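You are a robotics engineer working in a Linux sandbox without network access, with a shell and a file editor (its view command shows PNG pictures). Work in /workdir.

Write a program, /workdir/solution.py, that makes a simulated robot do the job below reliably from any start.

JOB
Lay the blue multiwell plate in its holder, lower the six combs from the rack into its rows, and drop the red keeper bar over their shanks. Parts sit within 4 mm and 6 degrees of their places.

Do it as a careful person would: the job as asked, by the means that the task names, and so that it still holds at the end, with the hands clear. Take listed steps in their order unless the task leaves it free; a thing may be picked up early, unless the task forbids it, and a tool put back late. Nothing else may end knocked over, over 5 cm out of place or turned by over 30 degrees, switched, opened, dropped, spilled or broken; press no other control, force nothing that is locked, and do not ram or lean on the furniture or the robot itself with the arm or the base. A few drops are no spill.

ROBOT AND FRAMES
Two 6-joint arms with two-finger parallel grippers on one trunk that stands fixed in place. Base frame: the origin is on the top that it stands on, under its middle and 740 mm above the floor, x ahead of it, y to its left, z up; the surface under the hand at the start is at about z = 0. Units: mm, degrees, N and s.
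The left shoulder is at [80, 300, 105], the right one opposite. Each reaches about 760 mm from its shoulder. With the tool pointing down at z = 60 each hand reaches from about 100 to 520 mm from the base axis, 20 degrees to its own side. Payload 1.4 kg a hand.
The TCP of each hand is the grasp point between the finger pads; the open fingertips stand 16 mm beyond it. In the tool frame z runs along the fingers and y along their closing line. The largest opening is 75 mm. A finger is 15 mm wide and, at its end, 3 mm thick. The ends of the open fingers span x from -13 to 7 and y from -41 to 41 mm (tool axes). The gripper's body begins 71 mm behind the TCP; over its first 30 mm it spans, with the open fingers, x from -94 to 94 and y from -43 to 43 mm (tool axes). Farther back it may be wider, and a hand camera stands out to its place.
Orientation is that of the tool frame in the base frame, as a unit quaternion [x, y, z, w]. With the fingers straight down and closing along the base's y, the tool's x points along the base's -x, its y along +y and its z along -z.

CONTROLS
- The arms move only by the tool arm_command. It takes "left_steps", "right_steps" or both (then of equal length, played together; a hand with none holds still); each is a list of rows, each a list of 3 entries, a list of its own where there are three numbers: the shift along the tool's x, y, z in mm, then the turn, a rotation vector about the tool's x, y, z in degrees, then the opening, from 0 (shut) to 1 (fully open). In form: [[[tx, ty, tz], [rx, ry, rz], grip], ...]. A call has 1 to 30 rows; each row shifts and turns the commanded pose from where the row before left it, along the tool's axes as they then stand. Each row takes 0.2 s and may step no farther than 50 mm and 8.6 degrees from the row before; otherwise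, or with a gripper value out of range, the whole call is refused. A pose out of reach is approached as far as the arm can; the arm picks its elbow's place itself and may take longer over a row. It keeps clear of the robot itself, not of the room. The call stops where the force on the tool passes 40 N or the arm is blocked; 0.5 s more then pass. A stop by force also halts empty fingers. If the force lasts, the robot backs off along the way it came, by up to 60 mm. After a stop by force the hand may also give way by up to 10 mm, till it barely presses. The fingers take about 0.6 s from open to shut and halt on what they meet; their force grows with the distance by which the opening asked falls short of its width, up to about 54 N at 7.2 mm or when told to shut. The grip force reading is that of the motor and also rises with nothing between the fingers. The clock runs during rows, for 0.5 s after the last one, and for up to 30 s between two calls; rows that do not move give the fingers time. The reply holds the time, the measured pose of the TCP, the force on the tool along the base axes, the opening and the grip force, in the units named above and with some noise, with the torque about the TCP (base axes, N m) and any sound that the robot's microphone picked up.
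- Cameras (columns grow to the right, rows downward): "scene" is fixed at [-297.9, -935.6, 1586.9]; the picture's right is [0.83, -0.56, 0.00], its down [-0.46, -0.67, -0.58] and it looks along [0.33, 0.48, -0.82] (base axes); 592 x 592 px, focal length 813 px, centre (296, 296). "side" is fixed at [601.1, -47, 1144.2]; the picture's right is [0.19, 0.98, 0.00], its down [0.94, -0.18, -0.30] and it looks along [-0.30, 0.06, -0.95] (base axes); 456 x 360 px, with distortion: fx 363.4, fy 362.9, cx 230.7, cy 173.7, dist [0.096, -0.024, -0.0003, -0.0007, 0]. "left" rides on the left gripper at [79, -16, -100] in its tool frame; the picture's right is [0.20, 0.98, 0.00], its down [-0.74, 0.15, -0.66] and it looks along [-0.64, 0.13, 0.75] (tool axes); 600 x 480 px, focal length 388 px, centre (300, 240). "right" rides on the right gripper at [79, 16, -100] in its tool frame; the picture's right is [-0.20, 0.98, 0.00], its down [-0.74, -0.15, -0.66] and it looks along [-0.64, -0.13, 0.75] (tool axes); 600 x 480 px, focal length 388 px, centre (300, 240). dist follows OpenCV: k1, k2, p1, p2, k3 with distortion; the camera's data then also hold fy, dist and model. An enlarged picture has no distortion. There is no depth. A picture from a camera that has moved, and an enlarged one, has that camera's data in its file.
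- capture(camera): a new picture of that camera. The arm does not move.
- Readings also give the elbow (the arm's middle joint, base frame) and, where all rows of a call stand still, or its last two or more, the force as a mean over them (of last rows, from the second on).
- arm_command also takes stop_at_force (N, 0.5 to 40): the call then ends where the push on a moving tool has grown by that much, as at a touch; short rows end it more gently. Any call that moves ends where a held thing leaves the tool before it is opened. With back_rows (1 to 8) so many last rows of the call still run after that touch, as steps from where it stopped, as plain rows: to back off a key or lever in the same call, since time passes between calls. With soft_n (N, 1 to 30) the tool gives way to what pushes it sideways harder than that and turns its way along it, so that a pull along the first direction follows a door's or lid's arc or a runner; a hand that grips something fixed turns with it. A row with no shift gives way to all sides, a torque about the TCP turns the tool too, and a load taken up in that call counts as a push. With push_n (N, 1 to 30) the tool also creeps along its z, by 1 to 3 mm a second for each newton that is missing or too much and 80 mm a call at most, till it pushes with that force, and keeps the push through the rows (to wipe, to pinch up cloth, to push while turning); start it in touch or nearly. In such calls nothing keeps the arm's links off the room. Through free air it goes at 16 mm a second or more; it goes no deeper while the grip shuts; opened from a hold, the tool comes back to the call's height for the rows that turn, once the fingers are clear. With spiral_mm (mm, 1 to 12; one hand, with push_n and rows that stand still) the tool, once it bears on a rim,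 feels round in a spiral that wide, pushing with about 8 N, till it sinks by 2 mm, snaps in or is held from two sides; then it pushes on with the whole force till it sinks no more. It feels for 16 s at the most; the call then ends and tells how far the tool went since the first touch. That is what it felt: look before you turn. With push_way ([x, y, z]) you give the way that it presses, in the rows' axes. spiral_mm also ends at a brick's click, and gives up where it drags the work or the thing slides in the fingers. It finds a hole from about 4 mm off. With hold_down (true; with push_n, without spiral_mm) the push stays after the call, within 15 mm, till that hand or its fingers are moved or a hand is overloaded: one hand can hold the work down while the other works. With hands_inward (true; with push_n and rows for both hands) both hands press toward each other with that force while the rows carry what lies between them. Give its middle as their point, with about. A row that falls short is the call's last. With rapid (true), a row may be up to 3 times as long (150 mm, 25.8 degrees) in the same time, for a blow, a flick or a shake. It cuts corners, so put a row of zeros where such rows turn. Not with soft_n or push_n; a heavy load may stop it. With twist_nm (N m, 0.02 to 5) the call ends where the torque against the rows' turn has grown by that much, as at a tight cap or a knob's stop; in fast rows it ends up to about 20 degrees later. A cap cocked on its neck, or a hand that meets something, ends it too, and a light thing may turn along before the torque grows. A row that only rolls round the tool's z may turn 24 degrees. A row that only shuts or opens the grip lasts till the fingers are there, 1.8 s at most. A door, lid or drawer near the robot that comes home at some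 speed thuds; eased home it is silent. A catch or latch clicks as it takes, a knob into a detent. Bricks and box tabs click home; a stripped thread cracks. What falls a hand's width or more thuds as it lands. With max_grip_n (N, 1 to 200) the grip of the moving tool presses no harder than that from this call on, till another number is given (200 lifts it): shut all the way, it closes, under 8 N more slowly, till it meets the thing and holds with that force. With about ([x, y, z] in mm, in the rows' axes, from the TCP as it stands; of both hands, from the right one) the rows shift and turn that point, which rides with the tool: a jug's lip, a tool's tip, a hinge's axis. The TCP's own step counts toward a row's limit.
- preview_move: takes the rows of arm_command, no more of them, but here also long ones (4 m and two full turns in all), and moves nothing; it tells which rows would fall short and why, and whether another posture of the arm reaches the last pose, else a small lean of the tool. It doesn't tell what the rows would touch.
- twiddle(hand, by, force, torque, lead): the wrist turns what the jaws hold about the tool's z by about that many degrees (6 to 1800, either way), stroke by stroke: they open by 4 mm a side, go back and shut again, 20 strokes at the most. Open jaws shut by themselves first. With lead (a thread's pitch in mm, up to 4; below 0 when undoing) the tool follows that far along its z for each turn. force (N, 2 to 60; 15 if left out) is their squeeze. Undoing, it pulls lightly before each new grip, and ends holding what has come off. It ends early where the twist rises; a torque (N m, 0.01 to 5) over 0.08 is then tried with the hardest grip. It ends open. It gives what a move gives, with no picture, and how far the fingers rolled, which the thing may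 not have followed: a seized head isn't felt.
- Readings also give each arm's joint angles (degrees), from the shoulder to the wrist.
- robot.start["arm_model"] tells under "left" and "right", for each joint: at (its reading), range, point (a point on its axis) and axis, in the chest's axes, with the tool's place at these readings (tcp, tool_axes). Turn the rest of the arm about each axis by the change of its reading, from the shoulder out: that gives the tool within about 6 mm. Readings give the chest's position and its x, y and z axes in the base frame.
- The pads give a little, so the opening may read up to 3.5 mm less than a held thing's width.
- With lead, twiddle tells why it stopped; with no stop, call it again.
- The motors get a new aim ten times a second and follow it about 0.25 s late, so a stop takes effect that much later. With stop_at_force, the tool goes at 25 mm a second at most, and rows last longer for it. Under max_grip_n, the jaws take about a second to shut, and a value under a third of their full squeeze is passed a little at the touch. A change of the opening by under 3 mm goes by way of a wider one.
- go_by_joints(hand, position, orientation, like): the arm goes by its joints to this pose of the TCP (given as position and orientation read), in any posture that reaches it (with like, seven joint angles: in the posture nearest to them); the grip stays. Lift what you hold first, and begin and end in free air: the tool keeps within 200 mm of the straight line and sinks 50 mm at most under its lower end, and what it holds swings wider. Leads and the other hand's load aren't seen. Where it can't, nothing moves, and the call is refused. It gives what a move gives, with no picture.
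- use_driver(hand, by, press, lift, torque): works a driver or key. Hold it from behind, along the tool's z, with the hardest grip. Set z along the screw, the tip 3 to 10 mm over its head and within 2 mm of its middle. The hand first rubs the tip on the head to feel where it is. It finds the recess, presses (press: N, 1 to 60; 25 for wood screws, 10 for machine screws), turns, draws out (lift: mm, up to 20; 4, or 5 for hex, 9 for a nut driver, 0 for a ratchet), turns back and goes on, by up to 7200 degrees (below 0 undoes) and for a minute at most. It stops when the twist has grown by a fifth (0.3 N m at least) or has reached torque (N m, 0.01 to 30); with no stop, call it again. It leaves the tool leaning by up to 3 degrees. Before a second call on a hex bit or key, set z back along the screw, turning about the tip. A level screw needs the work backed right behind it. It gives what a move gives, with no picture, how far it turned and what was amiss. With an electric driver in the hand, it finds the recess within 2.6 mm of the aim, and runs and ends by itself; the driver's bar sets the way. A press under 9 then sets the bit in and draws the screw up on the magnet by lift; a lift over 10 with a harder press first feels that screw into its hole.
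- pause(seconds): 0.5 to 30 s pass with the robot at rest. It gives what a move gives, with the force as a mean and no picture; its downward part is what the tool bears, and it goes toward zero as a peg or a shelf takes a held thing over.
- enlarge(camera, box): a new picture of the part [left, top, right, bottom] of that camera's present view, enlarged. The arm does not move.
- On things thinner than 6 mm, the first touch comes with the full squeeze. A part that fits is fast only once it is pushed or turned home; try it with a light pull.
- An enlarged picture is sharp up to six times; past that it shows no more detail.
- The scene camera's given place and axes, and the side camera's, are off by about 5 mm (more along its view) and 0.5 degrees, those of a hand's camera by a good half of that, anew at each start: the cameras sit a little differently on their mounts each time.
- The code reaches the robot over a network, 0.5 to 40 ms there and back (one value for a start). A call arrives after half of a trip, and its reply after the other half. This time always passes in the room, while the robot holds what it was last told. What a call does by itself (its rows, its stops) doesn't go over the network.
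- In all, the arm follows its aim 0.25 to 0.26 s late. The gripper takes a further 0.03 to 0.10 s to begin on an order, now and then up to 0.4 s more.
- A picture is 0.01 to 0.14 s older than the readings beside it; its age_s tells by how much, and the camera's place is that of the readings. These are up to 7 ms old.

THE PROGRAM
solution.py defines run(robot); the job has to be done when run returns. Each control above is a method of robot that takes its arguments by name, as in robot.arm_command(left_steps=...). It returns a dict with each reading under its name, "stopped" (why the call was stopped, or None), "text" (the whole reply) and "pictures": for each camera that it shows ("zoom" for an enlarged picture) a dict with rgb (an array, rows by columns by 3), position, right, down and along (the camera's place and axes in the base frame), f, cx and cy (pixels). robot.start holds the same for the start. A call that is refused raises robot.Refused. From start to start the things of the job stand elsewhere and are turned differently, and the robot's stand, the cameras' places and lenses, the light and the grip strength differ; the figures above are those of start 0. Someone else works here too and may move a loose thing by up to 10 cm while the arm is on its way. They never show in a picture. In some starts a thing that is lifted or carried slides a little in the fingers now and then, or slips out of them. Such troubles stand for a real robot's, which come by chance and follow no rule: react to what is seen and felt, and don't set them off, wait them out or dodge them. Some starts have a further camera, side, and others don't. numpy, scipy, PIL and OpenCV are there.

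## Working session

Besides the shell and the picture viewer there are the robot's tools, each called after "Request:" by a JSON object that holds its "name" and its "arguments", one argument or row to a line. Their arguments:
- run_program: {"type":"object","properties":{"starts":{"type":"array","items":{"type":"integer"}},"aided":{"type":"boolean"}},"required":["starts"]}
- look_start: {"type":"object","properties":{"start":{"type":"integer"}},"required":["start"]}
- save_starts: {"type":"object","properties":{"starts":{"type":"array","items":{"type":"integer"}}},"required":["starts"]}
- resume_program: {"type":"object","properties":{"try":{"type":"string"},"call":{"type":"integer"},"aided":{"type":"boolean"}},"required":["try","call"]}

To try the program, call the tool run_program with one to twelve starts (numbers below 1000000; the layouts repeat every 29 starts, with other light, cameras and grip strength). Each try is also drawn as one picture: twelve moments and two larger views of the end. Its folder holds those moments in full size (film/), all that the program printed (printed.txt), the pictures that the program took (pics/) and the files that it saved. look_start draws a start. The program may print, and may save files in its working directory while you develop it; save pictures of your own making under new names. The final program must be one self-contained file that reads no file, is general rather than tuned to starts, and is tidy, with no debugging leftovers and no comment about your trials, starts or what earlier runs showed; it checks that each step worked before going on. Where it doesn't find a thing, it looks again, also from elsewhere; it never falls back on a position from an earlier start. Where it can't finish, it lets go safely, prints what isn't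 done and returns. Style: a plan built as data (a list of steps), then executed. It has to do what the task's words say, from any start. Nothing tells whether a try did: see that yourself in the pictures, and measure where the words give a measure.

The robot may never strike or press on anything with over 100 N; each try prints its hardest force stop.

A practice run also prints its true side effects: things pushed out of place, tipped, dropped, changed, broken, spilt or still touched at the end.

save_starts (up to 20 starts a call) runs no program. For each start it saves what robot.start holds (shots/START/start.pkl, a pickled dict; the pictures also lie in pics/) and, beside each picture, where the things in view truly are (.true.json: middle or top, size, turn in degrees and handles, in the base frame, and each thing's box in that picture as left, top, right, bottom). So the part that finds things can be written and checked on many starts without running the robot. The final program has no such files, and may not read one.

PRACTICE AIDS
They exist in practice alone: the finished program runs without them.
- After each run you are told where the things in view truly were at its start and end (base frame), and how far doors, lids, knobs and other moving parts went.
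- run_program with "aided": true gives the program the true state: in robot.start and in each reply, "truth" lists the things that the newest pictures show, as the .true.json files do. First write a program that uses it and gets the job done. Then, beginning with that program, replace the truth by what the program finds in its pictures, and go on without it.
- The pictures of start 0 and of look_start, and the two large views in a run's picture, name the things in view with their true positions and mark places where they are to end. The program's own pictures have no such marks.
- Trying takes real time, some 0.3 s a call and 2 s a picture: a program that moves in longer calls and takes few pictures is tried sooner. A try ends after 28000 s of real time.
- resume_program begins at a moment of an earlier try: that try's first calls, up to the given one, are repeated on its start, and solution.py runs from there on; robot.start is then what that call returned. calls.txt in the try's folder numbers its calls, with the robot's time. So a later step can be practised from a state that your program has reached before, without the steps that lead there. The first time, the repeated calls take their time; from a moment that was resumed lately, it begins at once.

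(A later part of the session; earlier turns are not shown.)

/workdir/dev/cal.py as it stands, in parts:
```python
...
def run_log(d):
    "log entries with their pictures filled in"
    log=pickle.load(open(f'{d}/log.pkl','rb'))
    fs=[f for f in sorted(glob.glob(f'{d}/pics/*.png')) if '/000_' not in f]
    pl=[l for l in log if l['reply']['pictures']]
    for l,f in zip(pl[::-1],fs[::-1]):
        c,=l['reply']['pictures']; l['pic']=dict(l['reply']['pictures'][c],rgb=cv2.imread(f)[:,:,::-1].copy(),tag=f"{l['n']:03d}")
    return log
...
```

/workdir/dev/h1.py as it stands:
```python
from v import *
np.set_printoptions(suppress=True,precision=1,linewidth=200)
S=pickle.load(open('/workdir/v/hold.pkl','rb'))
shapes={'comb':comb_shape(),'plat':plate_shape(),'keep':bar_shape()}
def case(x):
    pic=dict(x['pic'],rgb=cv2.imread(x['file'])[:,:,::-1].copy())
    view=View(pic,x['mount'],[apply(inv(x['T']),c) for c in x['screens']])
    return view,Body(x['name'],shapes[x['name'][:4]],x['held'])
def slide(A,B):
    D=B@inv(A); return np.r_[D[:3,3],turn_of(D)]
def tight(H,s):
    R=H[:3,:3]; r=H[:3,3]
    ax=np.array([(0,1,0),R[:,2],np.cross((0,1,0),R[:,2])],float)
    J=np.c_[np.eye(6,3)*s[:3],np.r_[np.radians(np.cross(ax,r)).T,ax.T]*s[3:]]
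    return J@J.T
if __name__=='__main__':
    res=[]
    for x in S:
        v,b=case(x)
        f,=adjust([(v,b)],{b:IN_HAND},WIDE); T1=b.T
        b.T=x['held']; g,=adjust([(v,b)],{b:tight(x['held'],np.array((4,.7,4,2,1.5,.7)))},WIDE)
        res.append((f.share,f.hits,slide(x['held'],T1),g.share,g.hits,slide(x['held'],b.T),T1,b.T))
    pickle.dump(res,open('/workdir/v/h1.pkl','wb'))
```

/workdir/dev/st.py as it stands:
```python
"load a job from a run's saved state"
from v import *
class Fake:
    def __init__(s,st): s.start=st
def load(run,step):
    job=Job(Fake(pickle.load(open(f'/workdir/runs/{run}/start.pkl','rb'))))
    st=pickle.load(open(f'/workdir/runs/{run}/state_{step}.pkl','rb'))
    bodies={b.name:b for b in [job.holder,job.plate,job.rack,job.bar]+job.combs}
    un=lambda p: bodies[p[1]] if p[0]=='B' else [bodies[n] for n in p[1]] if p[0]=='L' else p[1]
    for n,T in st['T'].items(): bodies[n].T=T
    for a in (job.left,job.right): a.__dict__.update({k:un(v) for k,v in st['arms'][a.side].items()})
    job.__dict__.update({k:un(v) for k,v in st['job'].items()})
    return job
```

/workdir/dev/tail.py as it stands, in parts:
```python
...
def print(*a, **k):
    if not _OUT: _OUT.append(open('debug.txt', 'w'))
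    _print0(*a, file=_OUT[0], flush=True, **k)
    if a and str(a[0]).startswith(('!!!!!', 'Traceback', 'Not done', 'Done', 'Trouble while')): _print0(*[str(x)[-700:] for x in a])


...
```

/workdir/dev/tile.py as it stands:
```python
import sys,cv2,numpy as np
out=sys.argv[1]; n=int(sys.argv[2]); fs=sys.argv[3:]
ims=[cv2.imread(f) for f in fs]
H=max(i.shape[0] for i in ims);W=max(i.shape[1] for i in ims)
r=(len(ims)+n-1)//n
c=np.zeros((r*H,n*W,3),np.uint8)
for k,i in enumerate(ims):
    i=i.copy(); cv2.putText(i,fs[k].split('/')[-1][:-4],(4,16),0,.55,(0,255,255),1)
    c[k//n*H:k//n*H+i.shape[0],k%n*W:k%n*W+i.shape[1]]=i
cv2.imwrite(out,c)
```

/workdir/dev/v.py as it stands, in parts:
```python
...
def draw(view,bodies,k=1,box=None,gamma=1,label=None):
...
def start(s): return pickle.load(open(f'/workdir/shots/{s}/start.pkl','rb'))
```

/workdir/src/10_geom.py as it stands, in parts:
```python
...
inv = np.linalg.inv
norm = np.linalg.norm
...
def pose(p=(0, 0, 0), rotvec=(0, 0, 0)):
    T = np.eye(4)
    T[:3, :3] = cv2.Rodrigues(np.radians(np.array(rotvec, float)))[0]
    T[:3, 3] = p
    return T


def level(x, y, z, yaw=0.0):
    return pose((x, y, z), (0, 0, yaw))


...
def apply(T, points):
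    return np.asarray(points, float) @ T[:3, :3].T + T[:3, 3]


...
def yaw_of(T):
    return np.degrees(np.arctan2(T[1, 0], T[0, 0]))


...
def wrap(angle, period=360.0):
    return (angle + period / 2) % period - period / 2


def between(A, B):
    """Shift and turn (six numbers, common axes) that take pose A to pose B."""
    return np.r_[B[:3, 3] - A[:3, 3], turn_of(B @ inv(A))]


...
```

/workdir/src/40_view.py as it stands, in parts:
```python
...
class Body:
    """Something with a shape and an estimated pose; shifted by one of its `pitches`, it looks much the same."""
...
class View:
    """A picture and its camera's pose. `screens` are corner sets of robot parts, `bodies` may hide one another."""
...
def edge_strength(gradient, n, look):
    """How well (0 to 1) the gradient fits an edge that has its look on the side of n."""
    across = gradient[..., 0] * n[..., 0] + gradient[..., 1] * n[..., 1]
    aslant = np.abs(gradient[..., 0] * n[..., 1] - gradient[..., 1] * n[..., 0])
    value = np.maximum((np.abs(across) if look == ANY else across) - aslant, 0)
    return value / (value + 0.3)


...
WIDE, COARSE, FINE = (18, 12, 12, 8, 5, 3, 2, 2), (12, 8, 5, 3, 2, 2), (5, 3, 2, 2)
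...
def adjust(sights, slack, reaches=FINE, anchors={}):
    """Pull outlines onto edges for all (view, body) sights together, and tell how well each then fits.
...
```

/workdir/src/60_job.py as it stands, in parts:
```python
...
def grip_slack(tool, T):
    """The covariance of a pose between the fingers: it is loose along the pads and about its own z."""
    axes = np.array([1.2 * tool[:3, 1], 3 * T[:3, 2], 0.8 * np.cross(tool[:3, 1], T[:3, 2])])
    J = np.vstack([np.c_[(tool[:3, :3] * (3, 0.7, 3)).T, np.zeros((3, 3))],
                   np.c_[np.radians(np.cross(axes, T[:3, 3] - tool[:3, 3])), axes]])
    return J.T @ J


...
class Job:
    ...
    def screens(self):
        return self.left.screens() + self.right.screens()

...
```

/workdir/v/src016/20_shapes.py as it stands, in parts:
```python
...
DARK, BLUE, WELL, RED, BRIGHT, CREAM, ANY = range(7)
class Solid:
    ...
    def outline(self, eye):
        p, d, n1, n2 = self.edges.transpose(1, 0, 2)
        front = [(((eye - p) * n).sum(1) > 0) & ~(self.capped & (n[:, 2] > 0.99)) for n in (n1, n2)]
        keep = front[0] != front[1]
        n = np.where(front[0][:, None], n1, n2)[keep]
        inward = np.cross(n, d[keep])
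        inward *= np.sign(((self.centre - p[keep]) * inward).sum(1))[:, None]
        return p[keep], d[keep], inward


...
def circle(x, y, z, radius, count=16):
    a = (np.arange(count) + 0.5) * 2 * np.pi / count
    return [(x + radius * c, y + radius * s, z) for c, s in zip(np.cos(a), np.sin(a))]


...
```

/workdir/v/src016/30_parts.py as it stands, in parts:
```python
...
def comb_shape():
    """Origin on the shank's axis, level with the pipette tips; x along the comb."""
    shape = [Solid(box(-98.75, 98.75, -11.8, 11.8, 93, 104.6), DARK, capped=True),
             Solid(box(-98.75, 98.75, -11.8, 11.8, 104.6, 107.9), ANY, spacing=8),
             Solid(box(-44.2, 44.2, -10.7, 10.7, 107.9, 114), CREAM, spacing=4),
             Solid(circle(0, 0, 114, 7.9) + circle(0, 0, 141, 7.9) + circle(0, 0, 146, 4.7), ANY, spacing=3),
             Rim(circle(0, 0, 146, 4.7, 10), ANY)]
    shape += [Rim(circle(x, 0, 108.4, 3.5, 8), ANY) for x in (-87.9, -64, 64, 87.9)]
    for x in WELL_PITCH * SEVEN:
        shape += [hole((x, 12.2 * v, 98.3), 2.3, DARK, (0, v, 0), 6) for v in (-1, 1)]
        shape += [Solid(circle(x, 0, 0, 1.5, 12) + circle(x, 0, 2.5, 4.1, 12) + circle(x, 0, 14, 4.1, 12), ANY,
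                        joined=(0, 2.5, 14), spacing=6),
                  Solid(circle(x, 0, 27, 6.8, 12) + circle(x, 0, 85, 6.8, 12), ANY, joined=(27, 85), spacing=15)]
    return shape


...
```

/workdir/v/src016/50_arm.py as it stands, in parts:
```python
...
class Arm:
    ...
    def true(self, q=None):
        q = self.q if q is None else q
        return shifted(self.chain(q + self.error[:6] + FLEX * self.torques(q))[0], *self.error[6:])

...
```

Request:
{"name": "run_program", "arguments": {
  "starts": [32,7,36,37,41,42,44,45,46,47,48,61],
  "aided": true
}}

```text
start 32: the program ran to its end; ended at 410 s after 308 calls; force stops 0; side effects: none; picture: runs/017_start32/film.png
truly, at the start (base frame, mm): blue multiwell plate middle [348.0, -333.0, 44.0], turned -101.0 degrees; slim pipette comb middle [311.0, 138.0, 81.0], turned 5.0 degrees; slim pipette comb middle [307.0, 179.0, 81.0], turned 5.0 degrees; slim pipette comb middle [303.0, 217.0, 81.0], turned 5.0 degrees; slim pipette comb middle [299.0, 263.0, 81.0], turned 5.0 degrees; slim pipette comb middle [296.0, 305.0, 81.0], turned 5.0 degrees; slim pipette comb middle [291.0, 347.0, 81.0], turned 5.0 degrees; keeper bar middle [332.0, -527.0, 7.0], turned -35.0 degrees; six-row rack middle [301.0, 240.0, 23.0], turned 5.0 degrees; rest block middle [348.0, -333.0, 17.0], turned -101.0 degrees; leaflet middle [576.0, -140.0, 142.0], turned -90.0 degrees; plate case middle [588.0, 353.0, 43.0], turned -91.0 degrees; tube case middle [588.0, -497.0, 43.0], turned -88.0 degrees
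truly, at the end (base frame, mm): blue multiwell plate middle [258.0, -73.0, 86.0], turned -90.0 degrees; slim pipette comb middle [334.0, -74.0, 79.0], turned -90.0 degrees; slim pipette comb middle [304.0, -73.0, 79.0], turned -90.0 degrees; slim pipette comb middle [274.0, -73.0, 79.0], turned -90.0 degrees; slim pipette comb middle [244.0, -73.0, 79.0], turned -90.0 degrees; slim pipette comb middle [213.0, -73.0, 79.0], turned -90.0 degrees; slim pipette comb middle [183.0, -73.0, 79.0], turned -90.0 degrees; keeper bar middle [259.0, -73.0, 127.0], turned -90.0 degrees; rest block middle [348.0, -333.0, 17.0], turned -101.0 degrees; six-row rack middle [301.0, 240.0, 23.0], turned 5.0 degrees; leaflet middle [576.0, -140.0, 142.0], turned -90.0 degrees
Done: plate, six combs and keeper bar are in place.

start 7: the program ran to its end; ended at 414 s after 315 calls; force stops 0; side effects: none; picture: runs/017_start7/film.png
truly, at the start (base frame, mm): blue multiwell plate middle [300.0, -374.0, 44.0], turned -94.0 degrees; slim pipette comb middle [367.0, 136.0, 81.0], turned 16.0 degrees; slim pipette comb middle [356.0, 176.0, 81.0], turned 16.0 degrees; slim pipette comb middle [344.0, 217.0, 81.0], turned 16.0 degrees; slim pipette comb middle [333.0, 257.0, 81.0], turned 16.0 degrees; slim pipette comb middle [322.0, 298.0, 81.0], turned 16.0 degrees; slim pipette comb middle [310.0, 338.0, 81.0], turned 16.0 degrees; keeper bar middle [329.0, -543.0, 7.0], turned 103.0 degrees; six-row rack middle [339.0, 235.0, 23.0], turned 16.0 degrees; rest block middle [300.0, -374.0, 17.0], turned -94.0 degrees; plate case middle [588.0, 353.0, 43.0], turned -91.0 degrees; tube case middle [588.0, -497.0, 43.0], turned -88.0 degrees; leaflet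 middle [595.0, -58.0, 142.0], turned -90.0 degrees
truly, at the end (base frame, mm): blue multiwell plate middle [259.0, -73.0, 86.0], turned -90.0 degrees; slim pipette comb middle [335.0, -73.0, 79.0], turned -90.0 degrees; slim pipette comb middle [305.0, -73.0, 79.0], turned -90.0 degrees; slim pipette comb middle [275.0, -73.0, 79.0], turned -90.0 degrees; slim pipette comb middle [245.0, -72.0, 79.0], turned -90.0 degrees; slim pipette comb middle [214.0, -72.0, 79.0], turned -90.0 degrees; slim pipette comb middle [184.0, -72.0, 79.0], turned -90.0 degrees; keeper bar middle [260.0, -72.0, 127.0], turned 90.0 degrees; rest block middle [300.0, -374.0, 17.0], turned -94.0 degrees; six-row rack middle [339.0, 235.0, 23.0], turned 16.0 degrees
Done: plate, six combs and keeper bar are in place.

start 36: the program ran to its end; ended at 480 s after 368 calls; force stops 0; side effects: none; picture: runs/017_start36/film.png
truly, at the start (base frame, mm): blue multiwell plate middle [300.0, -374.0, 44.0], turned -94.0 degrees; slim pipette comb middle [367.0, 136.0, 81.0], turned 16.0 degrees; slim pipette comb middle [356.0, 176.0, 81.0], turned 16.0 degrees; slim pipette comb middle [344.0, 217.0, 81.0], turned 16.0 degrees; slim pipette comb middle [333.0, 257.0, 81.0], turned 16.0 degrees; slim pipette comb middle [322.0, 298.0, 81.0], turned 16.0 degrees; slim pipette comb middle [310.0, 338.0, 81.0], turned 16.0 degrees; keeper bar middle [329.0, -543.0, 7.0], turned 103.0 degrees; six-row rack middle [339.0, 235.0, 23.0], turned 16.0 degrees; rest block middle [300.0, -374.0, 17.0], turned -94.0 degrees; plate case middle [588.0, 353.0, 43.0], turned -91.0 degrees; tube case middle [588.0, -497.0, 43.0], turned -88.0 degrees; leaflet middle [595.0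, -58.0, 142.0], turned -90.0 degrees
truly, at the end (base frame, mm): blue multiwell plate middle [258.0, -72.0, 86.0], turned -90.0 degrees; slim pipette comb middle [335.0, -73.0, 79.0], turned -90.0 degrees; slim pipette comb middle [305.0, -72.0, 79.0], turned -90.0 degrees; slim pipette comb middle [274.0, -73.0, 79.0], turned -91.0 degrees; slim pipette comb middle [244.0, -72.0, 79.0], turned -90.0 degrees; slim pipette comb middle [214.0, -72.0, 79.0], turned -90.0 degrees; slim pipette comb middle [184.0, -72.0, 79.0], turned -90.0 degrees; keeper bar middle [260.0, -72.0, 127.0], turned 90.0 degrees; rest block middle [300.0, -374.0, 17.0], turned -94.0 degrees; six-row rack middle [339.0, 235.0, 23.0], turned 16.0 degrees
!!!!! step 4 call 92: the comb 2 isn't to be seen in the hand
!!!!! step 4 call 95: the comb 2 isn't to be seen in the hand
Done: plate, six combs and keeper bar are in place.

start 37: the program ran to its end; ended at 397 s after 301 calls; force stops 0; side effects: none; picture: runs/017_start37/film.png
truly, at the start (base frame, mm): blue multiwell plate middle [339.0, -284.0, 44.0], turned -100.0 degrees; slim pipette comb middle [398.0, 186.0, 81.0], turned 0.0 degrees; slim pipette comb middle [398.0, 228.0, 81.0], turned 0.0 degrees; slim pipette comb middle [399.0, 270.0, 81.0], turned 0.0 degrees; slim pipette comb middle [399.0, 312.0, 81.0], turned 0.0 degrees; slim pipette comb middle [399.0, 354.0, 81.0], turned 0.0 degrees; slim pipette comb middle [400.0, 396.0, 81.0], turned 0.0 degrees; keeper bar middle [445.0, -477.0, 7.0], turned -41.0 degrees; rest block middle [339.0, -284.0, 17.0], turned -100.0 degrees; six-row rack middle [399.0, 289.0, 23.0], turned 0.0 degrees; leaflet middle [586.0, -71.0, 142.0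], turned -95.0 degrees; tube case middle [638.0, -447.0, 43.0], turned -89.0 degrees; plate case middle [638.0, 403.0, 43.0], turned -91.0 degrees
truly, at the end (base frame, mm): blue multiwell plate middle [309.0, -22.0, 86.0], turned -90.0 degrees; slim pipette comb middle [385.0, -22.0, 79.0], turned -90.0 degrees; slim pipette comb middle [354.0, -23.0, 79.0], turned -90.0 degrees; slim pipette comb middle [324.0, -23.0, 79.0], turned -90.0 degrees; slim pipette comb middle [293.0, -21.0, 79.0], turned -90.0 degrees; slim pipette comb middle [263.0, -22.0, 79.0], turned -90.0 degrees; slim pipette comb middle [233.0, -23.0, 79.0], turned -89.0 degrees; keeper bar middle [309.0, -22.0, 127.0], turned -90.0 degrees; rest block middle [339.0, -284.0, 17.0], turned -100.0 degrees; six-row rack middle [399.0, 289.0, 23.0], turned 0.0 degrees; leaflet middle [586.0, -71.0, 142.0], turned -95.0 degrees
Done: plate, six combs and keeper bar are in place.

start 41: the program ran to its end; ended at 493 s after 374 calls; force stops 0; side effects: none; picture: runs/017_start41/film.png
truly, at the start (base frame, mm): blue multiwell plate middle [368.0, -399.0, 44.0], turned -91.0 degrees; slim pipette comb middle [427.0, 157.0, 81.0], turned 7.0 degrees; slim pipette comb middle [422.0, 199.0, 81.0], turned 7.0 degrees; slim pipette comb middle [417.0, 240.0, 81.0], turned 7.0 degrees; slim pipette comb middle [411.0, 282.0, 81.0], turned 7.0 degrees; slim pipette comb middle [406.0, 324.0, 81.0], turned 7.0 degrees; slim pipette comb middle [400.0, 365.0, 81.0], turned 7.0 degrees; keeper bar middle [368.0, -569.0, 7.0], turned 75.0 degrees; rest block middle [368.0, -399.0, 17.0], turned -91.0 degrees; six-row rack middle [414.0, 259.0, 23.0], turned 7.0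 degrees; leaflet middle [604.0, -121.0, 142.0], turned -96.0 degrees; tube case middle [638.0, -497.0, 43.0], turned -89.0 degrees; plate case middle [638.0, 353.0, 43.0], turned -91.0 degrees
truly, at the end (base frame, mm): blue multiwell plate middle [308.0, -73.0, 86.0], turned -90.0 degrees; slim pipette comb middle [384.0, -74.0, 79.0], turned -90.0 degrees; slim pipette comb middle [354.0, -74.0, 79.0], turned -90.0 degrees; slim pipette comb middle [324.0, -74.0, 79.0], turned -90.0 degrees; slim pipette comb middle [294.0, -74.0, 79.0], turned -90.0 degrees; slim pipette comb middle [263.0, -74.0, 79.0], turned -90.0 degrees; slim pipette comb middle [232.0, -74.0, 79.0], turned -90.0 degrees; keeper bar middle [309.0, -74.0, 127.0], turned 90.0 degrees; rest block middle [368.0, -399.0, 17.0], turned -91.0 degrees; six-row rack middle [414.0, 259.0, 23.0], turned 7.0 degrees
!!!!! step 2 call 22: the held thing left the tool
!!!!! step 3 call 83: the held thing left the tool
Done: plate, six combs and keeper bar are in place.

start 42: the program ran to its end; ended at 386 s after 300 calls; force stops 0; side effects: none; picture: runs/017_start42/film.png
truly, at the start (base frame, mm): blue multiwell plate middle [405.0, -350.0, 44.0], turned -75.0 degrees; slim pipette comb middle [334.0, 169.0, 81.0], turned -25.0 degrees; slim pipette comb middle [351.0, 207.0, 81.0], turned -25.0 degrees; slim pipette comb middle [369.0, 246.0, 81.0], turned -25.0 degrees; slim pipette comb middle [386.0, 284.0, 81.0], turned -25.0 degrees; slim pipette comb middle [404.0, 322.0, 81.0], turned -25.0 degrees; slim pipette comb middle [421.0, 360.0, 81.0], turned -25.0 degrees; keeper bar middle [228.0, -455.0, 7.0], turned -174.0 degrees; rest block middle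 [405.0, -350.0, 17.0], turned -75.0 degrees; six-row rack middle [377.0, 263.0, 23.0], turned -25.0 degrees; tube case middle [638.0, -497.0, 43.0], turned -89.0 degrees; leaflet middle [649.0, -74.0, 142.0], turned -89.0 degrees; plate case middle [638.0, 353.0, 43.0], turned -91.0 degrees
truly, at the end (base frame, mm): blue multiwell plate middle [309.0, -72.0, 86.0], turned -90.0 degrees; slim pipette comb middle [386.0, -72.0, 79.0], turned -90.0 degrees; slim pipette comb middle [355.0, -71.0, 79.0], turned -90.0 degrees; slim pipette comb middle [324.0, -71.0, 79.0], turned -90.0 degrees; slim pipette comb middle [294.0, -71.0, 79.0], turned -90.0 degrees; slim pipette comb middle [264.0, -71.0, 79.0], turned -90.0 degrees; slim pipette comb middle [234.0, -72.0, 79.0], turned -90.0 degrees; keeper bar middle [310.0, -72.0, 127.0], turned -90.0 degrees; rest block middle [405.0, -350.0, 17.0], turned -75.0 degrees; six-row rack middle [377.0, 263.0, 23.0], turned -25.0 degrees
Done: plate, six combs and keeper bar are in place.

start 44: the program ran to its end; ended at 401 s after 317 calls; force stops 0; side effects: none; picture: runs/017_start44/film.png
truly, at the start (base frame, mm): blue multiwell plate middle [313.0, -296.0, 44.0], turned -56.0 degrees; slim pipette comb middle [318.0, 234.0, 81.0], turned -21.0 degrees; slim pipette comb middle [333.0, 273.0, 81.0], turned -21.0 degrees; slim pipette comb middle [348.0, 312.0, 81.0], turned -21.0 degrees; slim pipette comb middle [363.0, 351.0, 81.0], turned -21.0 degrees; slim pipette comb middle [378.0, 391.0, 81.0], turned -21.0 degrees; slim pipette comb middle [393.0, 430.0, 81.0], turned -21.0 degrees; keeper bar middle [317.0, -456.0, 7.0], turned 90.0 degrees; rest block middle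 [313.0, -296.0, 17.0], turned -56.0 degrees; six-row rack middle [355.0, 330.0, 23.0], turned -21.0 degrees; tube case middle [638.0, -447.0, 43.0], turned -89.0 degrees; plate case middle [638.0, 403.0, 43.0], turned -92.0 degrees; leaflet middle [621.0, -56.0, 142.0], turned -85.0 degrees
truly, at the end (base frame, mm): blue multiwell plate middle [308.0, -22.0, 86.0], turned -90.0 degrees; slim pipette comb middle [385.0, -22.0, 79.0], turned -90.0 degrees; slim pipette comb middle [354.0, -21.0, 79.0], turned -89.0 degrees; slim pipette comb middle [325.0, -22.0, 79.0], turned -90.0 degrees; slim pipette comb middle [294.0, -22.0, 79.0], turned -90.0 degrees; slim pipette comb middle [263.0, -22.0, 79.0], turned -89.0 degrees; slim pipette comb middle [233.0, -22.0, 79.0], turned -89.0 degrees; keeper bar middle [309.0, -22.0, 127.0], turned 90.0 degrees; rest block middle [313.0, -296.0, 17.0], turned -56.0 degrees; six-row rack middle [355.0, 330.0, 23.0], turned -21.0 degrees
Done: plate, six combs and keeper bar are in place.

start 45: the program ran to its end; ended at 40 s after 24 calls; force stops 0; side effects: none; picture: runs/017_start45/film.png
truly, at the start (base frame, mm): blue multiwell plate middle [320.0, -317.0, 44.0], turned -91.0 degrees; slim pipette comb middle [243.0, 189.0, 81.0], turned -16.0 degrees; slim pipette comb middle [255.0, 229.0, 81.0], turned -16.0 degrees; slim pipette comb middle [268.0, 273.0, 81.0], turned -16.0 degrees; slim pipette comb middle [280.0, 313.0, 81.0], turned -16.0 degrees; slim pipette comb middle [289.0, 350.0, 81.0], turned -16.0 degrees; slim pipette comb middle [302.0, 391.0, 81.0], turned -16.0 degrees; keeper bar middle [228.0, -549.0, 7.0], turned -156.0 degrees; six-row rack middle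 [273.0, 292.0, 23.0], turned -16.0 degrees; rest block middle [320.0, -317.0, 17.0], turned -91.0 degrees; tube case middle [588.0, -497.0, 43.0], turned -89.0 degrees; leaflet middle [569.0, -48.0, 142.0], turned -84.0 degrees; plate case middle [588.0, 353.0, 43.0], turned -92.0 degrees
truly, at the end (base frame, mm): blue multiwell plate middle [320.0, -317.0, 44.0], turned -91.0 degrees; slim pipette comb middle [243.0, 189.0, 81.0], turned -16.0 degrees; slim pipette comb middle [255.0, 229.0, 81.0], turned -16.0 degrees; slim pipette comb middle [268.0, 273.0, 81.0], turned -16.0 degrees; slim pipette comb middle [280.0, 313.0, 81.0], turned -16.0 degrees; slim pipette comb middle [289.0, 350.0, 81.0], turned -16.0 degrees; slim pipette comb middle [302.0, 391.0, 81.0], turned -16.0 degrees; keeper bar middle [228.0, -549.0, 7.0], turned -156.0 degrees; rest block middle [320.0, -317.0, 17.0], turned -91.0 degrees; leaflet middle [569.0, -48.0, 142.0], turned -84.0 degrees; six-row rack middle [273.0, 292.0, 23.0], turned -16.0 degrees
!!!!! step 1 call 7: the left hand's camera doesn't show the holder
!!!!! step 1 call 13: the left hand's camera doesn't show the holder
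Trouble while backing off: the right hand can't reach its pose
!!!!! step 1 call 18: the left hand's camera doesn't show the holder
Trouble while backing off: the right hand can't reach its pose
!!!!! step 1 call 23: the left hand's camera doesn't show the holder
Trouble while backing off: the right hand can't reach its pose
Not done: find the holder; lay the plate in its holder; lower comb 1 into its row; lower comb 2 into its row; lower comb 3 into its row; lower comb 4 into its row; lower comb 5 into its row; lower comb 6 into its row; drop the keeper bar over the shanks; take the hands clear

start 46: the simulator could not run this start; take another

start 47: the program ran to its end; ended at 441 s after 334 calls; force stops 0; side effects: none; picture: runs/017_start47/film.png
truly, at the start (base frame, mm): blue multiwell plate middle [362.0, -322.0, 44.0], turned -107.0 degrees; slim pipette comb middle [372.0, 109.0, 81.0], turned 4.0 degrees; slim pipette comb middle [369.0, 151.0, 81.0], turned 4.0 degrees; slim pipette comb middle [366.0, 193.0, 81.0], turned 4.0 degrees; slim pipette comb middle [363.0, 235.0, 81.0], turned 4.0 degrees; slim pipette comb middle [360.0, 277.0, 81.0], turned 4.0 degrees; slim pipette comb middle [357.0, 319.0, 81.0], turned 4.0 degrees; keeper bar middle [236.0, -561.0, 7.0], turned 24.0 degrees; rest block middle [362.0, -322.0, 17.0], turned -107.0 degrees; six-row rack middle [365.0, 212.0, 23.0], turned 4.0 degrees; plate case middle [588.0, 353.0, 43.0], turned -91.0 degrees; tube case middle [588.0, -497.0, 43.0], turned -89.0 degrees; leaflet middle [601.0, -75.0, 142.0], turned -90.0 degrees
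truly, at the end (base frame, mm): blue multiwell plate middle [259.0, -73.0, 86.0], turned -90.0 degrees; slim pipette comb middle [336.0, -73.0, 79.0], turned -90.0 degrees; slim pipette comb middle [306.0, -73.0, 79.0], turned -90.0 degrees; slim pipette comb middle [275.0, -73.0, 79.0], turned -90.0 degrees; slim pipette comb middle [245.0, -73.0, 79.0], turned -90.0 degrees; slim pipette comb middle [215.0, -73.0, 79.0], turned -90.0 degrees; slim pipette comb middle [184.0, -73.0, 79.0], turned -90.0 degrees; keeper bar middle [261.0, -73.0, 127.0], turned 90.0 degrees; rest block middle [362.0, -322.0, 17.0], turned -107.0 degrees; six-row rack middle [364.0, 212.0, 23.0], turned 4.0 degrees
!!!!! step 9 call 283: the keeper bar isn't where it was
Done: plate, six combs and keeper bar are in place.

start 48: the program ran to its end; ended at 398 s after 299 calls; force stops 0; side effects: none; picture: runs/017_start48/film.png
truly, at the start (base frame, mm): blue multiwell plate middle [310.0, -348.0, 44.0], turned -86.0 degrees; slim pipette comb middle [362.0, 200.0, 81.0], turned 28.0 degrees; slim pipette comb middle [343.0, 237.0, 81.0], turned 28.0 degrees; slim pipette comb middle [323.0, 274.0, 81.0], turned 28.0 degrees; slim pipette comb middle [304.0, 312.0, 81.0], turned 28.0 degrees; slim pipette comb middle [283.0, 348.0, 81.0], turned 28.0 degrees; slim pipette comb middle [264.0, 385.0, 81.0], turned 28.0 degrees; keeper bar middle [319.0, -509.0, 7.0], turned -113.0 degrees; rest block middle [310.0, -348.0, 17.0], turned -86.0 degrees; six-row rack middle [314.0, 291.0, 23.0], turned 28.0 degrees; plate case middle [638.0, 353.0, 43.0], turned -91.0 degrees; leaflet middle [601.0, -75.0, 142.0], turned -89.0 degrees; tube case middle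 [638.0, -497.0, 43.0], turned -88.0 degrees
truly, at the end (base frame, mm): blue multiwell plate middle [309.0, -73.0, 86.0], turned -90.0 degrees; slim pipette comb middle [385.0, -73.0, 79.0], turned -90.0 degrees; slim pipette comb middle [355.0, -73.0, 79.0], turned -90.0 degrees; slim pipette comb middle [325.0, -73.0, 79.0], turned -90.0 degrees; slim pipette comb middle [295.0, -73.0, 79.0], turned -90.0 degrees; slim pipette comb middle [264.0, -73.0, 79.0], turned -90.0 degrees; slim pipette comb middle [233.0, -72.0, 79.0], turned -90.0 degrees; keeper bar middle [309.0, -73.0, 127.0], turned -90.0 degrees; rest block middle [310.0, -348.0, 17.0], turned -86.0 degrees; six-row rack middle [314.0, 291.0, 23.0], turned 28.0 degrees
Done: plate, six combs and keeper bar are in place.

start 61: the program ran to its end; ended at 397 s after 299 calls; force stops 0; side effects: none; picture: runs/017_start61/film.png
truly, at the start (base frame, mm): blue multiwell plate middle [348.0, -333.0, 44.0], turned -101.0 degrees; slim pipette comb middle [312.0, 140.0, 81.0], turned 6.0 degrees; slim pipette comb middle [308.0, 182.0, 81.0], turned 6.0 degrees; slim pipette comb middle [304.0, 219.0, 81.0], turned 6.0 degrees; slim pipette comb middle [300.0, 265.0, 81.0], turned 6.0 degrees; slim pipette comb middle [296.0, 307.0, 81.0], turned 6.0 degrees; slim pipette comb middle [291.0, 349.0, 81.0], turned 6.0 degrees; keeper bar middle [332.0, -527.0, 7.0], turned -35.0 degrees; six-row rack middle [302.0, 242.0, 23.0], turned 6.0 degrees; rest block middle [348.0, -333.0, 17.0], turned -101.0 degrees; leaflet middle [576.0, -140.0, 142.0], turned -90.0 degrees; plate case middle [588.0, 353.0, 43.0], turned -91.0 degrees; tube case middle [588.0, -497.0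, 43.0], turned -88.0 degrees
truly, at the end (base frame, mm): blue multiwell plate middle [257.0, -73.0, 86.0], turned -90.0 degrees; slim pipette comb middle [334.0, -74.0, 79.0], turned -90.0 degrees; slim pipette comb middle [304.0, -74.0, 79.0], turned -90.0 degrees; slim pipette comb middle [273.0, -74.0, 79.0], turned -90.0 degrees; slim pipette comb middle [243.0, -74.0, 79.0], turned -90.0 degrees; slim pipette comb middle [213.0, -74.0, 79.0], turned -90.0 degrees; slim pipette comb middle [182.0, -74.0, 79.0], turned -90.0 degrees; keeper bar middle [258.0, -74.0, 127.0], turned -90.0 degrees; rest block middle [348.0, -333.0, 17.0], turned -101.0 degrees; six-row rack middle [302.0, 243.0, 23.0], turned 6.0 degrees; leaflet middle [576.0, -140.0, 142.0], turned -90.0 degrees
Done: plate, six combs and keeper bar are in place.
```

```bash
cd /workdir; grep -v -E "^ *[0-9]+ t=" runs/017_start45/debug.txt | cut -c1-170 | sed 's/^\(0\.[0-9][0-9] \)*//' | head -30; ls runs/017_start45 | grep o_ | tr '\n' ' '; awk '/step 4/{p=1} p' runs/017_start36/debug.txt | grep -E "comb 2|!!!|gap 15" | cut -c1-150 | sed -n 1,14p;  awk '/step 4/{p=1} p' runs/017_start36/debug.txt | grep -E "fit 09[25]" | awk '{printf "%s ",$5}'; cd runs; python ../dev/tile.py ../v/a.jpg 3 017_start45/o_005_zoom_sh.jpg 017_start45/o_007_left_sh.jpg 017_start45/o_013_left_sh.jpg 017_start36/o_092_left.jpg $(ls 017_start36/o_08*_left.jpg | tail -1)
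```

```text
===== step 0 raise the hands (after call 0)
===== step 1 find the holder (after call 4)
   seek holder in 005_zoom: 253/0.83 [265.9 -72.5 79.8 | 0.3 0.1 -0.3] off [-24.1 -27.5   3.8   0.3   0.1  -0.3] 1.8s
   seek holder in 007_left: 98/0.26
!!!!! step 1 call 7: the left hand's camera doesn't show the holder
Trouble: the left hand's camera doesn't show the holder
===== step 1 find the holder (after call 9)
   seek holder in 011_left: 363/0.88 [255.6 -108.9 129.6 | -6.0 -6.4 -0.6] off [-34.4 -63.9  53.6  -6.1  -6.3  -1. ] 1.6s
   seek holder in 013_left: 56/0.17
!!!!! step 1 call 13: the left hand's camera doesn't show the holder
Trouble: the left hand's camera doesn't show the holder
Trouble while backing off: the right hand can't reach its pose
===== step 1 find the holder (after call 14)
   seek holder in 016_left: 348/0.84 [255.4 -109.1 129.0 | -6.0 -6.4 -0.6] off [-34.6 -64.1  53.   -6.1  -6.4  -1. ] 1.3s
   seek holder in 018_left: 87/0.22
!!!!! step 1 call 18: the left hand's camera doesn't show the holder
Trouble: the left hand's camera doesn't show the holder
Trouble while backing off: the right hand can't reach its pose
===== step 1 find the holder (after call 19)
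   seek holder in 021_left: 359/0.87 [255.7 -108.9 129.3 | -6.0 -6.5 -0.7] off [-34.3 -63.9  53.3  -6.   -6.4  -1. ] 1.5s
   seek holder in 023_left: 77/0.20
!!!!! step 1 call 23: the left hand's camera doesn't show the holder
Trouble: the left hand's camera doesn't show the holder
Trouble while backing off: the right hand can't reach its pose
Not done: find the holder; lay the plate in its holder; lower comb 1 into its row; lower comb 2 into its row; lower comb 3 into its row; lower comb 4 into its row; lower 
o_005_zoom_sh.jpg o_007_left_sh.jpg o_011_left_sh.jpg o_013_left_sh.jpg o_016_left_sh.jpg o_018_left_sh.jpg o_021_left_sh.jpg o_023_left_sh.jpg ===== step 4 lower comb 2 into its row (after call 81)
   seek comb 2 in 084_left: 119/0.66 [350.3 172.8 13.0 | -1.8 -0.6 15.1] off [-5.5 -9.7  5.  -1.5 -1.1 -0.9] 2.4s
   fit 084_left: comb 2 119/0.66 | cam [-12.    0.3   0.1  -0.6  -0.2  -0.9]
      comb 2 [345.3 178.0 8.0 | -0.7 0.0 15.1] truth off [-9.9  2.8  0. ] yaw -0.9 tilt 2
   seek comb 2 in 086_left: 115/0.65 [343.3 177.4 6.9 | -0.9 1.3 15.5] off [-2.  -0.5 -1.1 -0.6  1.2  0.4] 0.7s
   fit 086_left: comb 2 109/0.62 | cam [ 3.7  0.4  1.7 -0.4  0.7  0.6]
      comb 2 [347.3 178.8 8.0 | -0.7 0.0 15.6] truth off [-7.9  3.8  0. ] yaw -0.4 tilt 2
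 90 t=125.4 l at [344.8 179.2 140.5] miss [ 0.3 -0.6 -0.6 -0.1 -0.2  0.1] gap 15.2 F [-0.2, -0.7, 1.5]  
 91 t=128.2 l at [342.3 180.8 245. ] miss [-2.8  3.1  2.7  0.2 -0.1  0.1] gap 15.1 F [-1.4, 1.1, -3.5]  
   fit 092_left: comb 2 43/0.36 | cam 
      comb 2 [343.9 182.9 110.7 | 0.3 0.9 16.6] truth off [-7.9  3.8 -4.3] yaw 0.6 tilt 2
   fit 092_left: comb 2 46/0.38 | cam 
      comb 2 [348.4 184.8 109.8 | 0.4 -0.7 15.9] truth off [-5.4  5.  -5.2] yaw -0.1 tilt 2
   fit 092_left: comb 2 45/0.37 | cam 
43/0.36 46/0.38 45/0.37 34/0.29 35/0.30 35/0.30 37/0.27 40/0.29 40/0.29 44/0.31 40/0.29 45/0.31 45/0.37 39/0.32 42/0.35 32/0.27 32/0.27 38/0.32 42/0.31 43/0.31 41/0.31 42/0.29 40/0.29 44/0.30 
```

View /workdir/v/a.jpg

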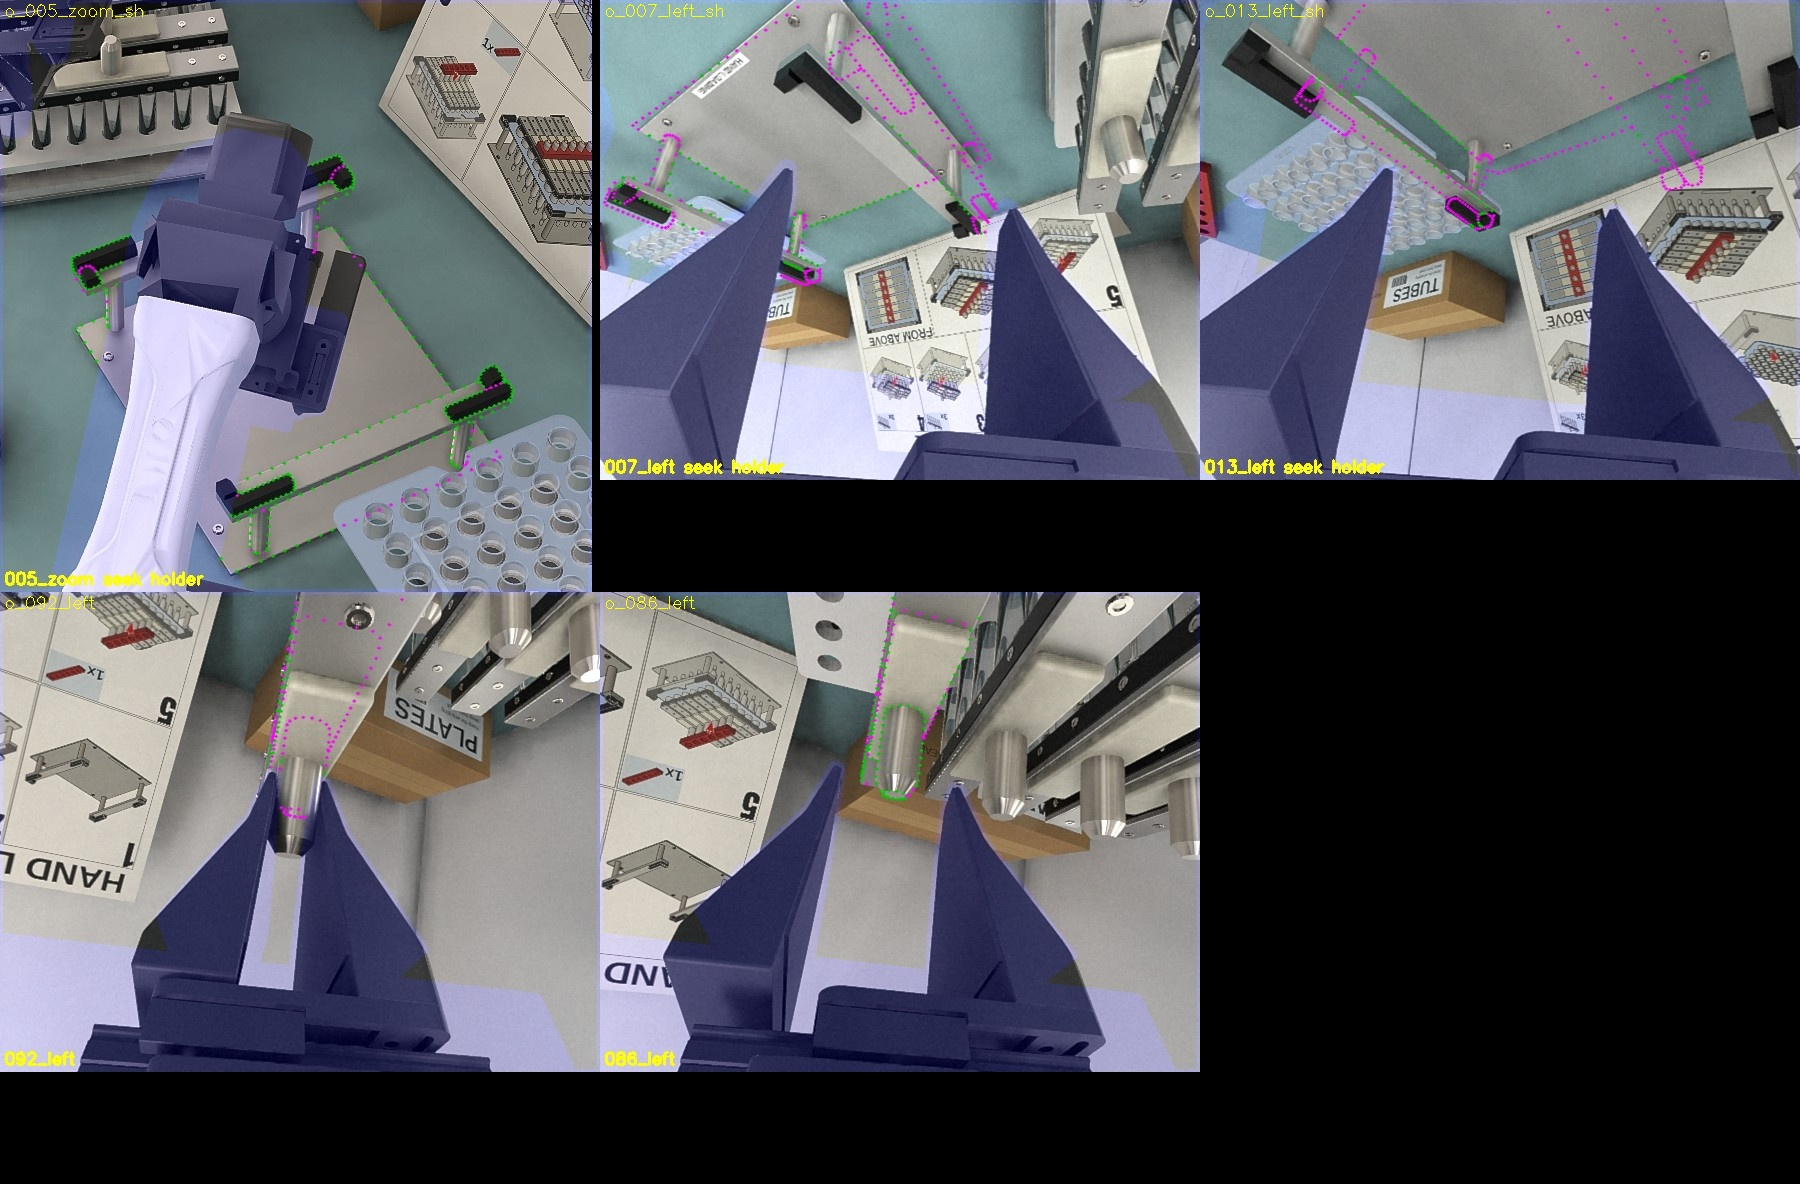

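```bash
cd /workdir/dev; cat > t2.py <<'EOF'
from ev import *
d='/workdir/runs/017_start36'; log=run_log(d)
st=pickle.load(open(d+'/state_4.pkl','rb')); job=Job(type('F',(),dict(start=pickle.load(open(d+'/start.pkl','rb'))))())
a=job.left; a.mount=st['arms']['left']['mount'][1]; ims=[]
for n,T in ((86,level(347.3,178.8,8,15.6)),(92,level(343.9,182.9,110.7,16))):
    e=[x for x in log[:n] if 'arm' in x and x['arm']['side']=='left'][-1]; a.q,a.error,a.weight,a.gap=e['arm']['q'],e['arm']['error'],e['arm']['weight'],e['reply']['left_finger_gap']
    v=View(log[n-1]['pic'],a.true()@a.mount,a.screens()); best=[]
    rnd=np.random.default_rng(0)
    for i in range(60):
        b=Body('c',comb_shape() if i==0 else b.shape,T@pose((0,0,133))@pose(rnd.normal(0,2.5,3),rnd.normal(0,(2,1,1)))@pose((0,0,-133)))
        f,=adjust([(v,b)],{b:grip_slack(a.true(),b.T)*2},COARSE); best.append((f.share,f.hits,b.T))
    best.sort(key=lambda t:-t[0]); print(n,[(round(s,2),h) for s,h,_ in best[:8]],between(T@pose((0,0,133)),best[0][2]@pose((0,0,133))))
    b.T=best[0][2]; ims.append(draw(v,[b],3,(220,0,450,290)))
cv2.imwrite('/workdir/v/a.jpg',np.hstack(ims))
EOF
python t2.py
```

```text
86 [(np.float64(0.67), 118), (np.float64(0.66), 116), (np.float64(0.66), 116), (np.float64(0.65), 115), (np.float64(0.65), 115), (np.float64(0.65), 115), (np.float64(0.65), 115), (np.float64(0.65), 114)] [-1.5  1.3 -0.6 -1.2  1.3  0. ]
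92 [(np.float64(0.5), 63), (np.float64(0.5), 63), (np.float64(0.49), 62), (np.float64(0.44), 51), (np.float64(0.44), 54), (np.float64(0.42), 52), (np.float64(0.42), 51), (np.float64(0.4), 49)] [ 3.1 -1.   0.   0.3  1.3 -0.4]
```

View /workdir/v/a.jpg

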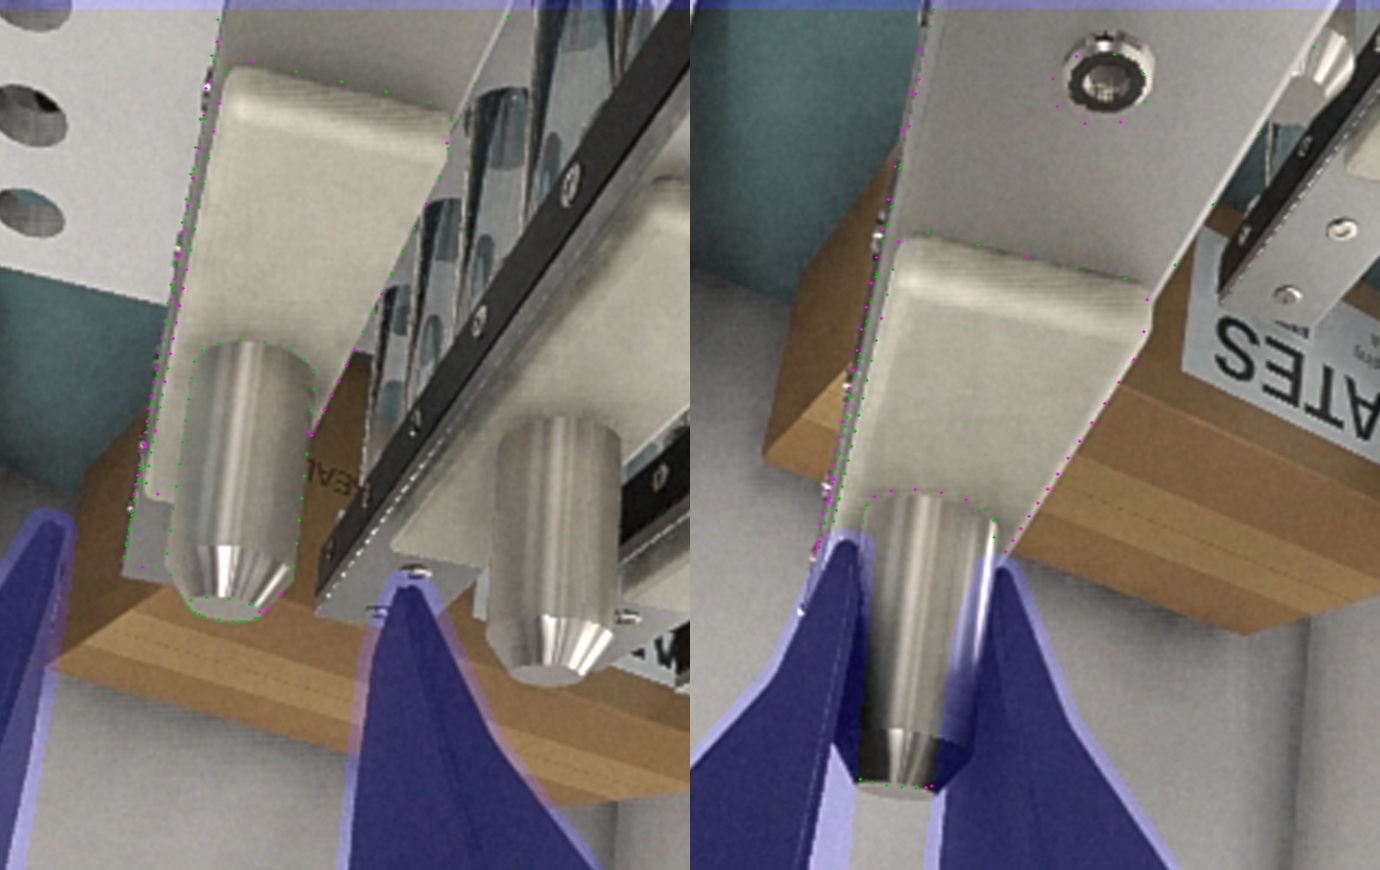

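```bash
cd /workdir/dev; python holdset.py; cat > h5.py <<'EOF'
from h1 import *
import h1,v as V,sys
from multiprocessing import Pool
C=[x for i,x in enumerate(S) if x['name'][0]=='c' and (i%5==0 or abs(yaw_of(inv(x['held'])@pose(rotvec=(0,180,0))))<5)]
head=np.array([abs(wrap(yaw_of(inv(x['held'])),180))<5 for x in C])
src=''.join(open(f).read() for f in sorted(glob.glob('/workdir/src/[1-4]*.py')))
def variant(a):
    unsigned,z,cz=a; s=src.replace('circle(x, 0, 108.4, 3.5, 8)',f'circle(x, 0, {z}, 3.5, 8)').replace('-10.7, 10.7, 107.9, 114)',f'-10.7, 10.7, 107.9, {cz})')
    if unsigned: s=s.replace('if look == ANY else across','if look >= CREAM else across')
    G={}; exec(s,G); shape=G['comb_shape'](); out=[]
    for x in C:
        pic=dict(x['pic'],rgb=cv2.imread(x['file'])[:,:,::-1].copy())
        view=G['View'](pic,x['mount'],[apply(inv(x['T']),c) for c in x['screens']]); best=0
        for drop,tw in ((0,0),(4,0),(2,5)):
            b=G['Body']('c',shape,x['held']@level(0,0,-drop,tw)); f,=G['adjust']([(view,b)],{b:grip_slack(np.eye(4),b.T)},WIDE); best=max(best,f.share)
        out.append(best)
    out=np.array(out); return a,np.percentile(out[head],[0,10,50]).round(2).tolist(),np.percentile(out[~head],[2,10,50,90]).round(3).tolist()
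print(len(C),head.sum())
with Pool(2) as p:
    for r in p.imap(variant,[(0,108.4,114),(1,108.4,114),(1,109.3,114),(1,110,114),(1,109.3,113.5),(1,109.3,114.5)]): print(r)
EOF
OMP_NUM_THREADS=1 python h5.py
```

```text
2138
496 251
((0, 108.4, 114), [0.38, 0.4, 0.62], [0.724, 0.754, 0.793, 0.844])
((1, 108.4, 114), [0.44, 0.52, 0.62], [0.725, 0.771, 0.814, 0.855])
((1, 109.3, 114), [0.44, 0.53, 0.63], [0.693, 0.745, 0.79, 0.824])
((1, 110, 114), [0.45, 0.51, 0.62], [0.683, 0.739, 0.784, 0.817])
((1, 109.3, 113.5), [0.47, 0.5, 0.62], [0.735, 0.774, 0.81, 0.849])
((1, 109.3, 114.5), [0.39, 0.54, 0.65], [0.672, 0.726, 0.769, 0.818])
```

```bash
cd /workdir && python - <<'EOF'
def edit(p,*pairs):
    s=open(p).read()
    for a,b in pairs:
        assert s.count(a)==1,(s.count(a),a); s=s.replace(a,b)
    open(p,'w').write(s)
edit('src/40_view.py',('if look == ANY else across','if look in (CREAM, ANY) else across'))
edit('src/20_shapes.py',('''        front = [(((eye - p) * n).sum(1) > 0) & ~(self.capped & (n[:, 2] > 0.99)) for n in (n1, n2)]
''','''        grazing = 0.12 * norm(eye - p, axis=1) * self.capped
        front = [(((eye - p) * n).sum(1) > grazing) & ~(self.capped & (n[:, 2] > 0.99)) for n in (n1, n2)]
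'''))
EOF
cd dev; sed -i 's/for r in p.imap(variant,.*/for r in p.imap(variant,[(0,108.4,114),(0,108.4,113.6)]): print(r)/' h5.py; OMP_NUM_THREADS=1 python h5.py
```

```text
496 251
((0, 108.4, 114), [0.39, 0.57, 0.66], [0.725, 0.769, 0.814, 0.855])
((0, 108.4, 113.6), [0.51, 0.55, 0.65], [0.733, 0.777, 0.835, 0.876])
```

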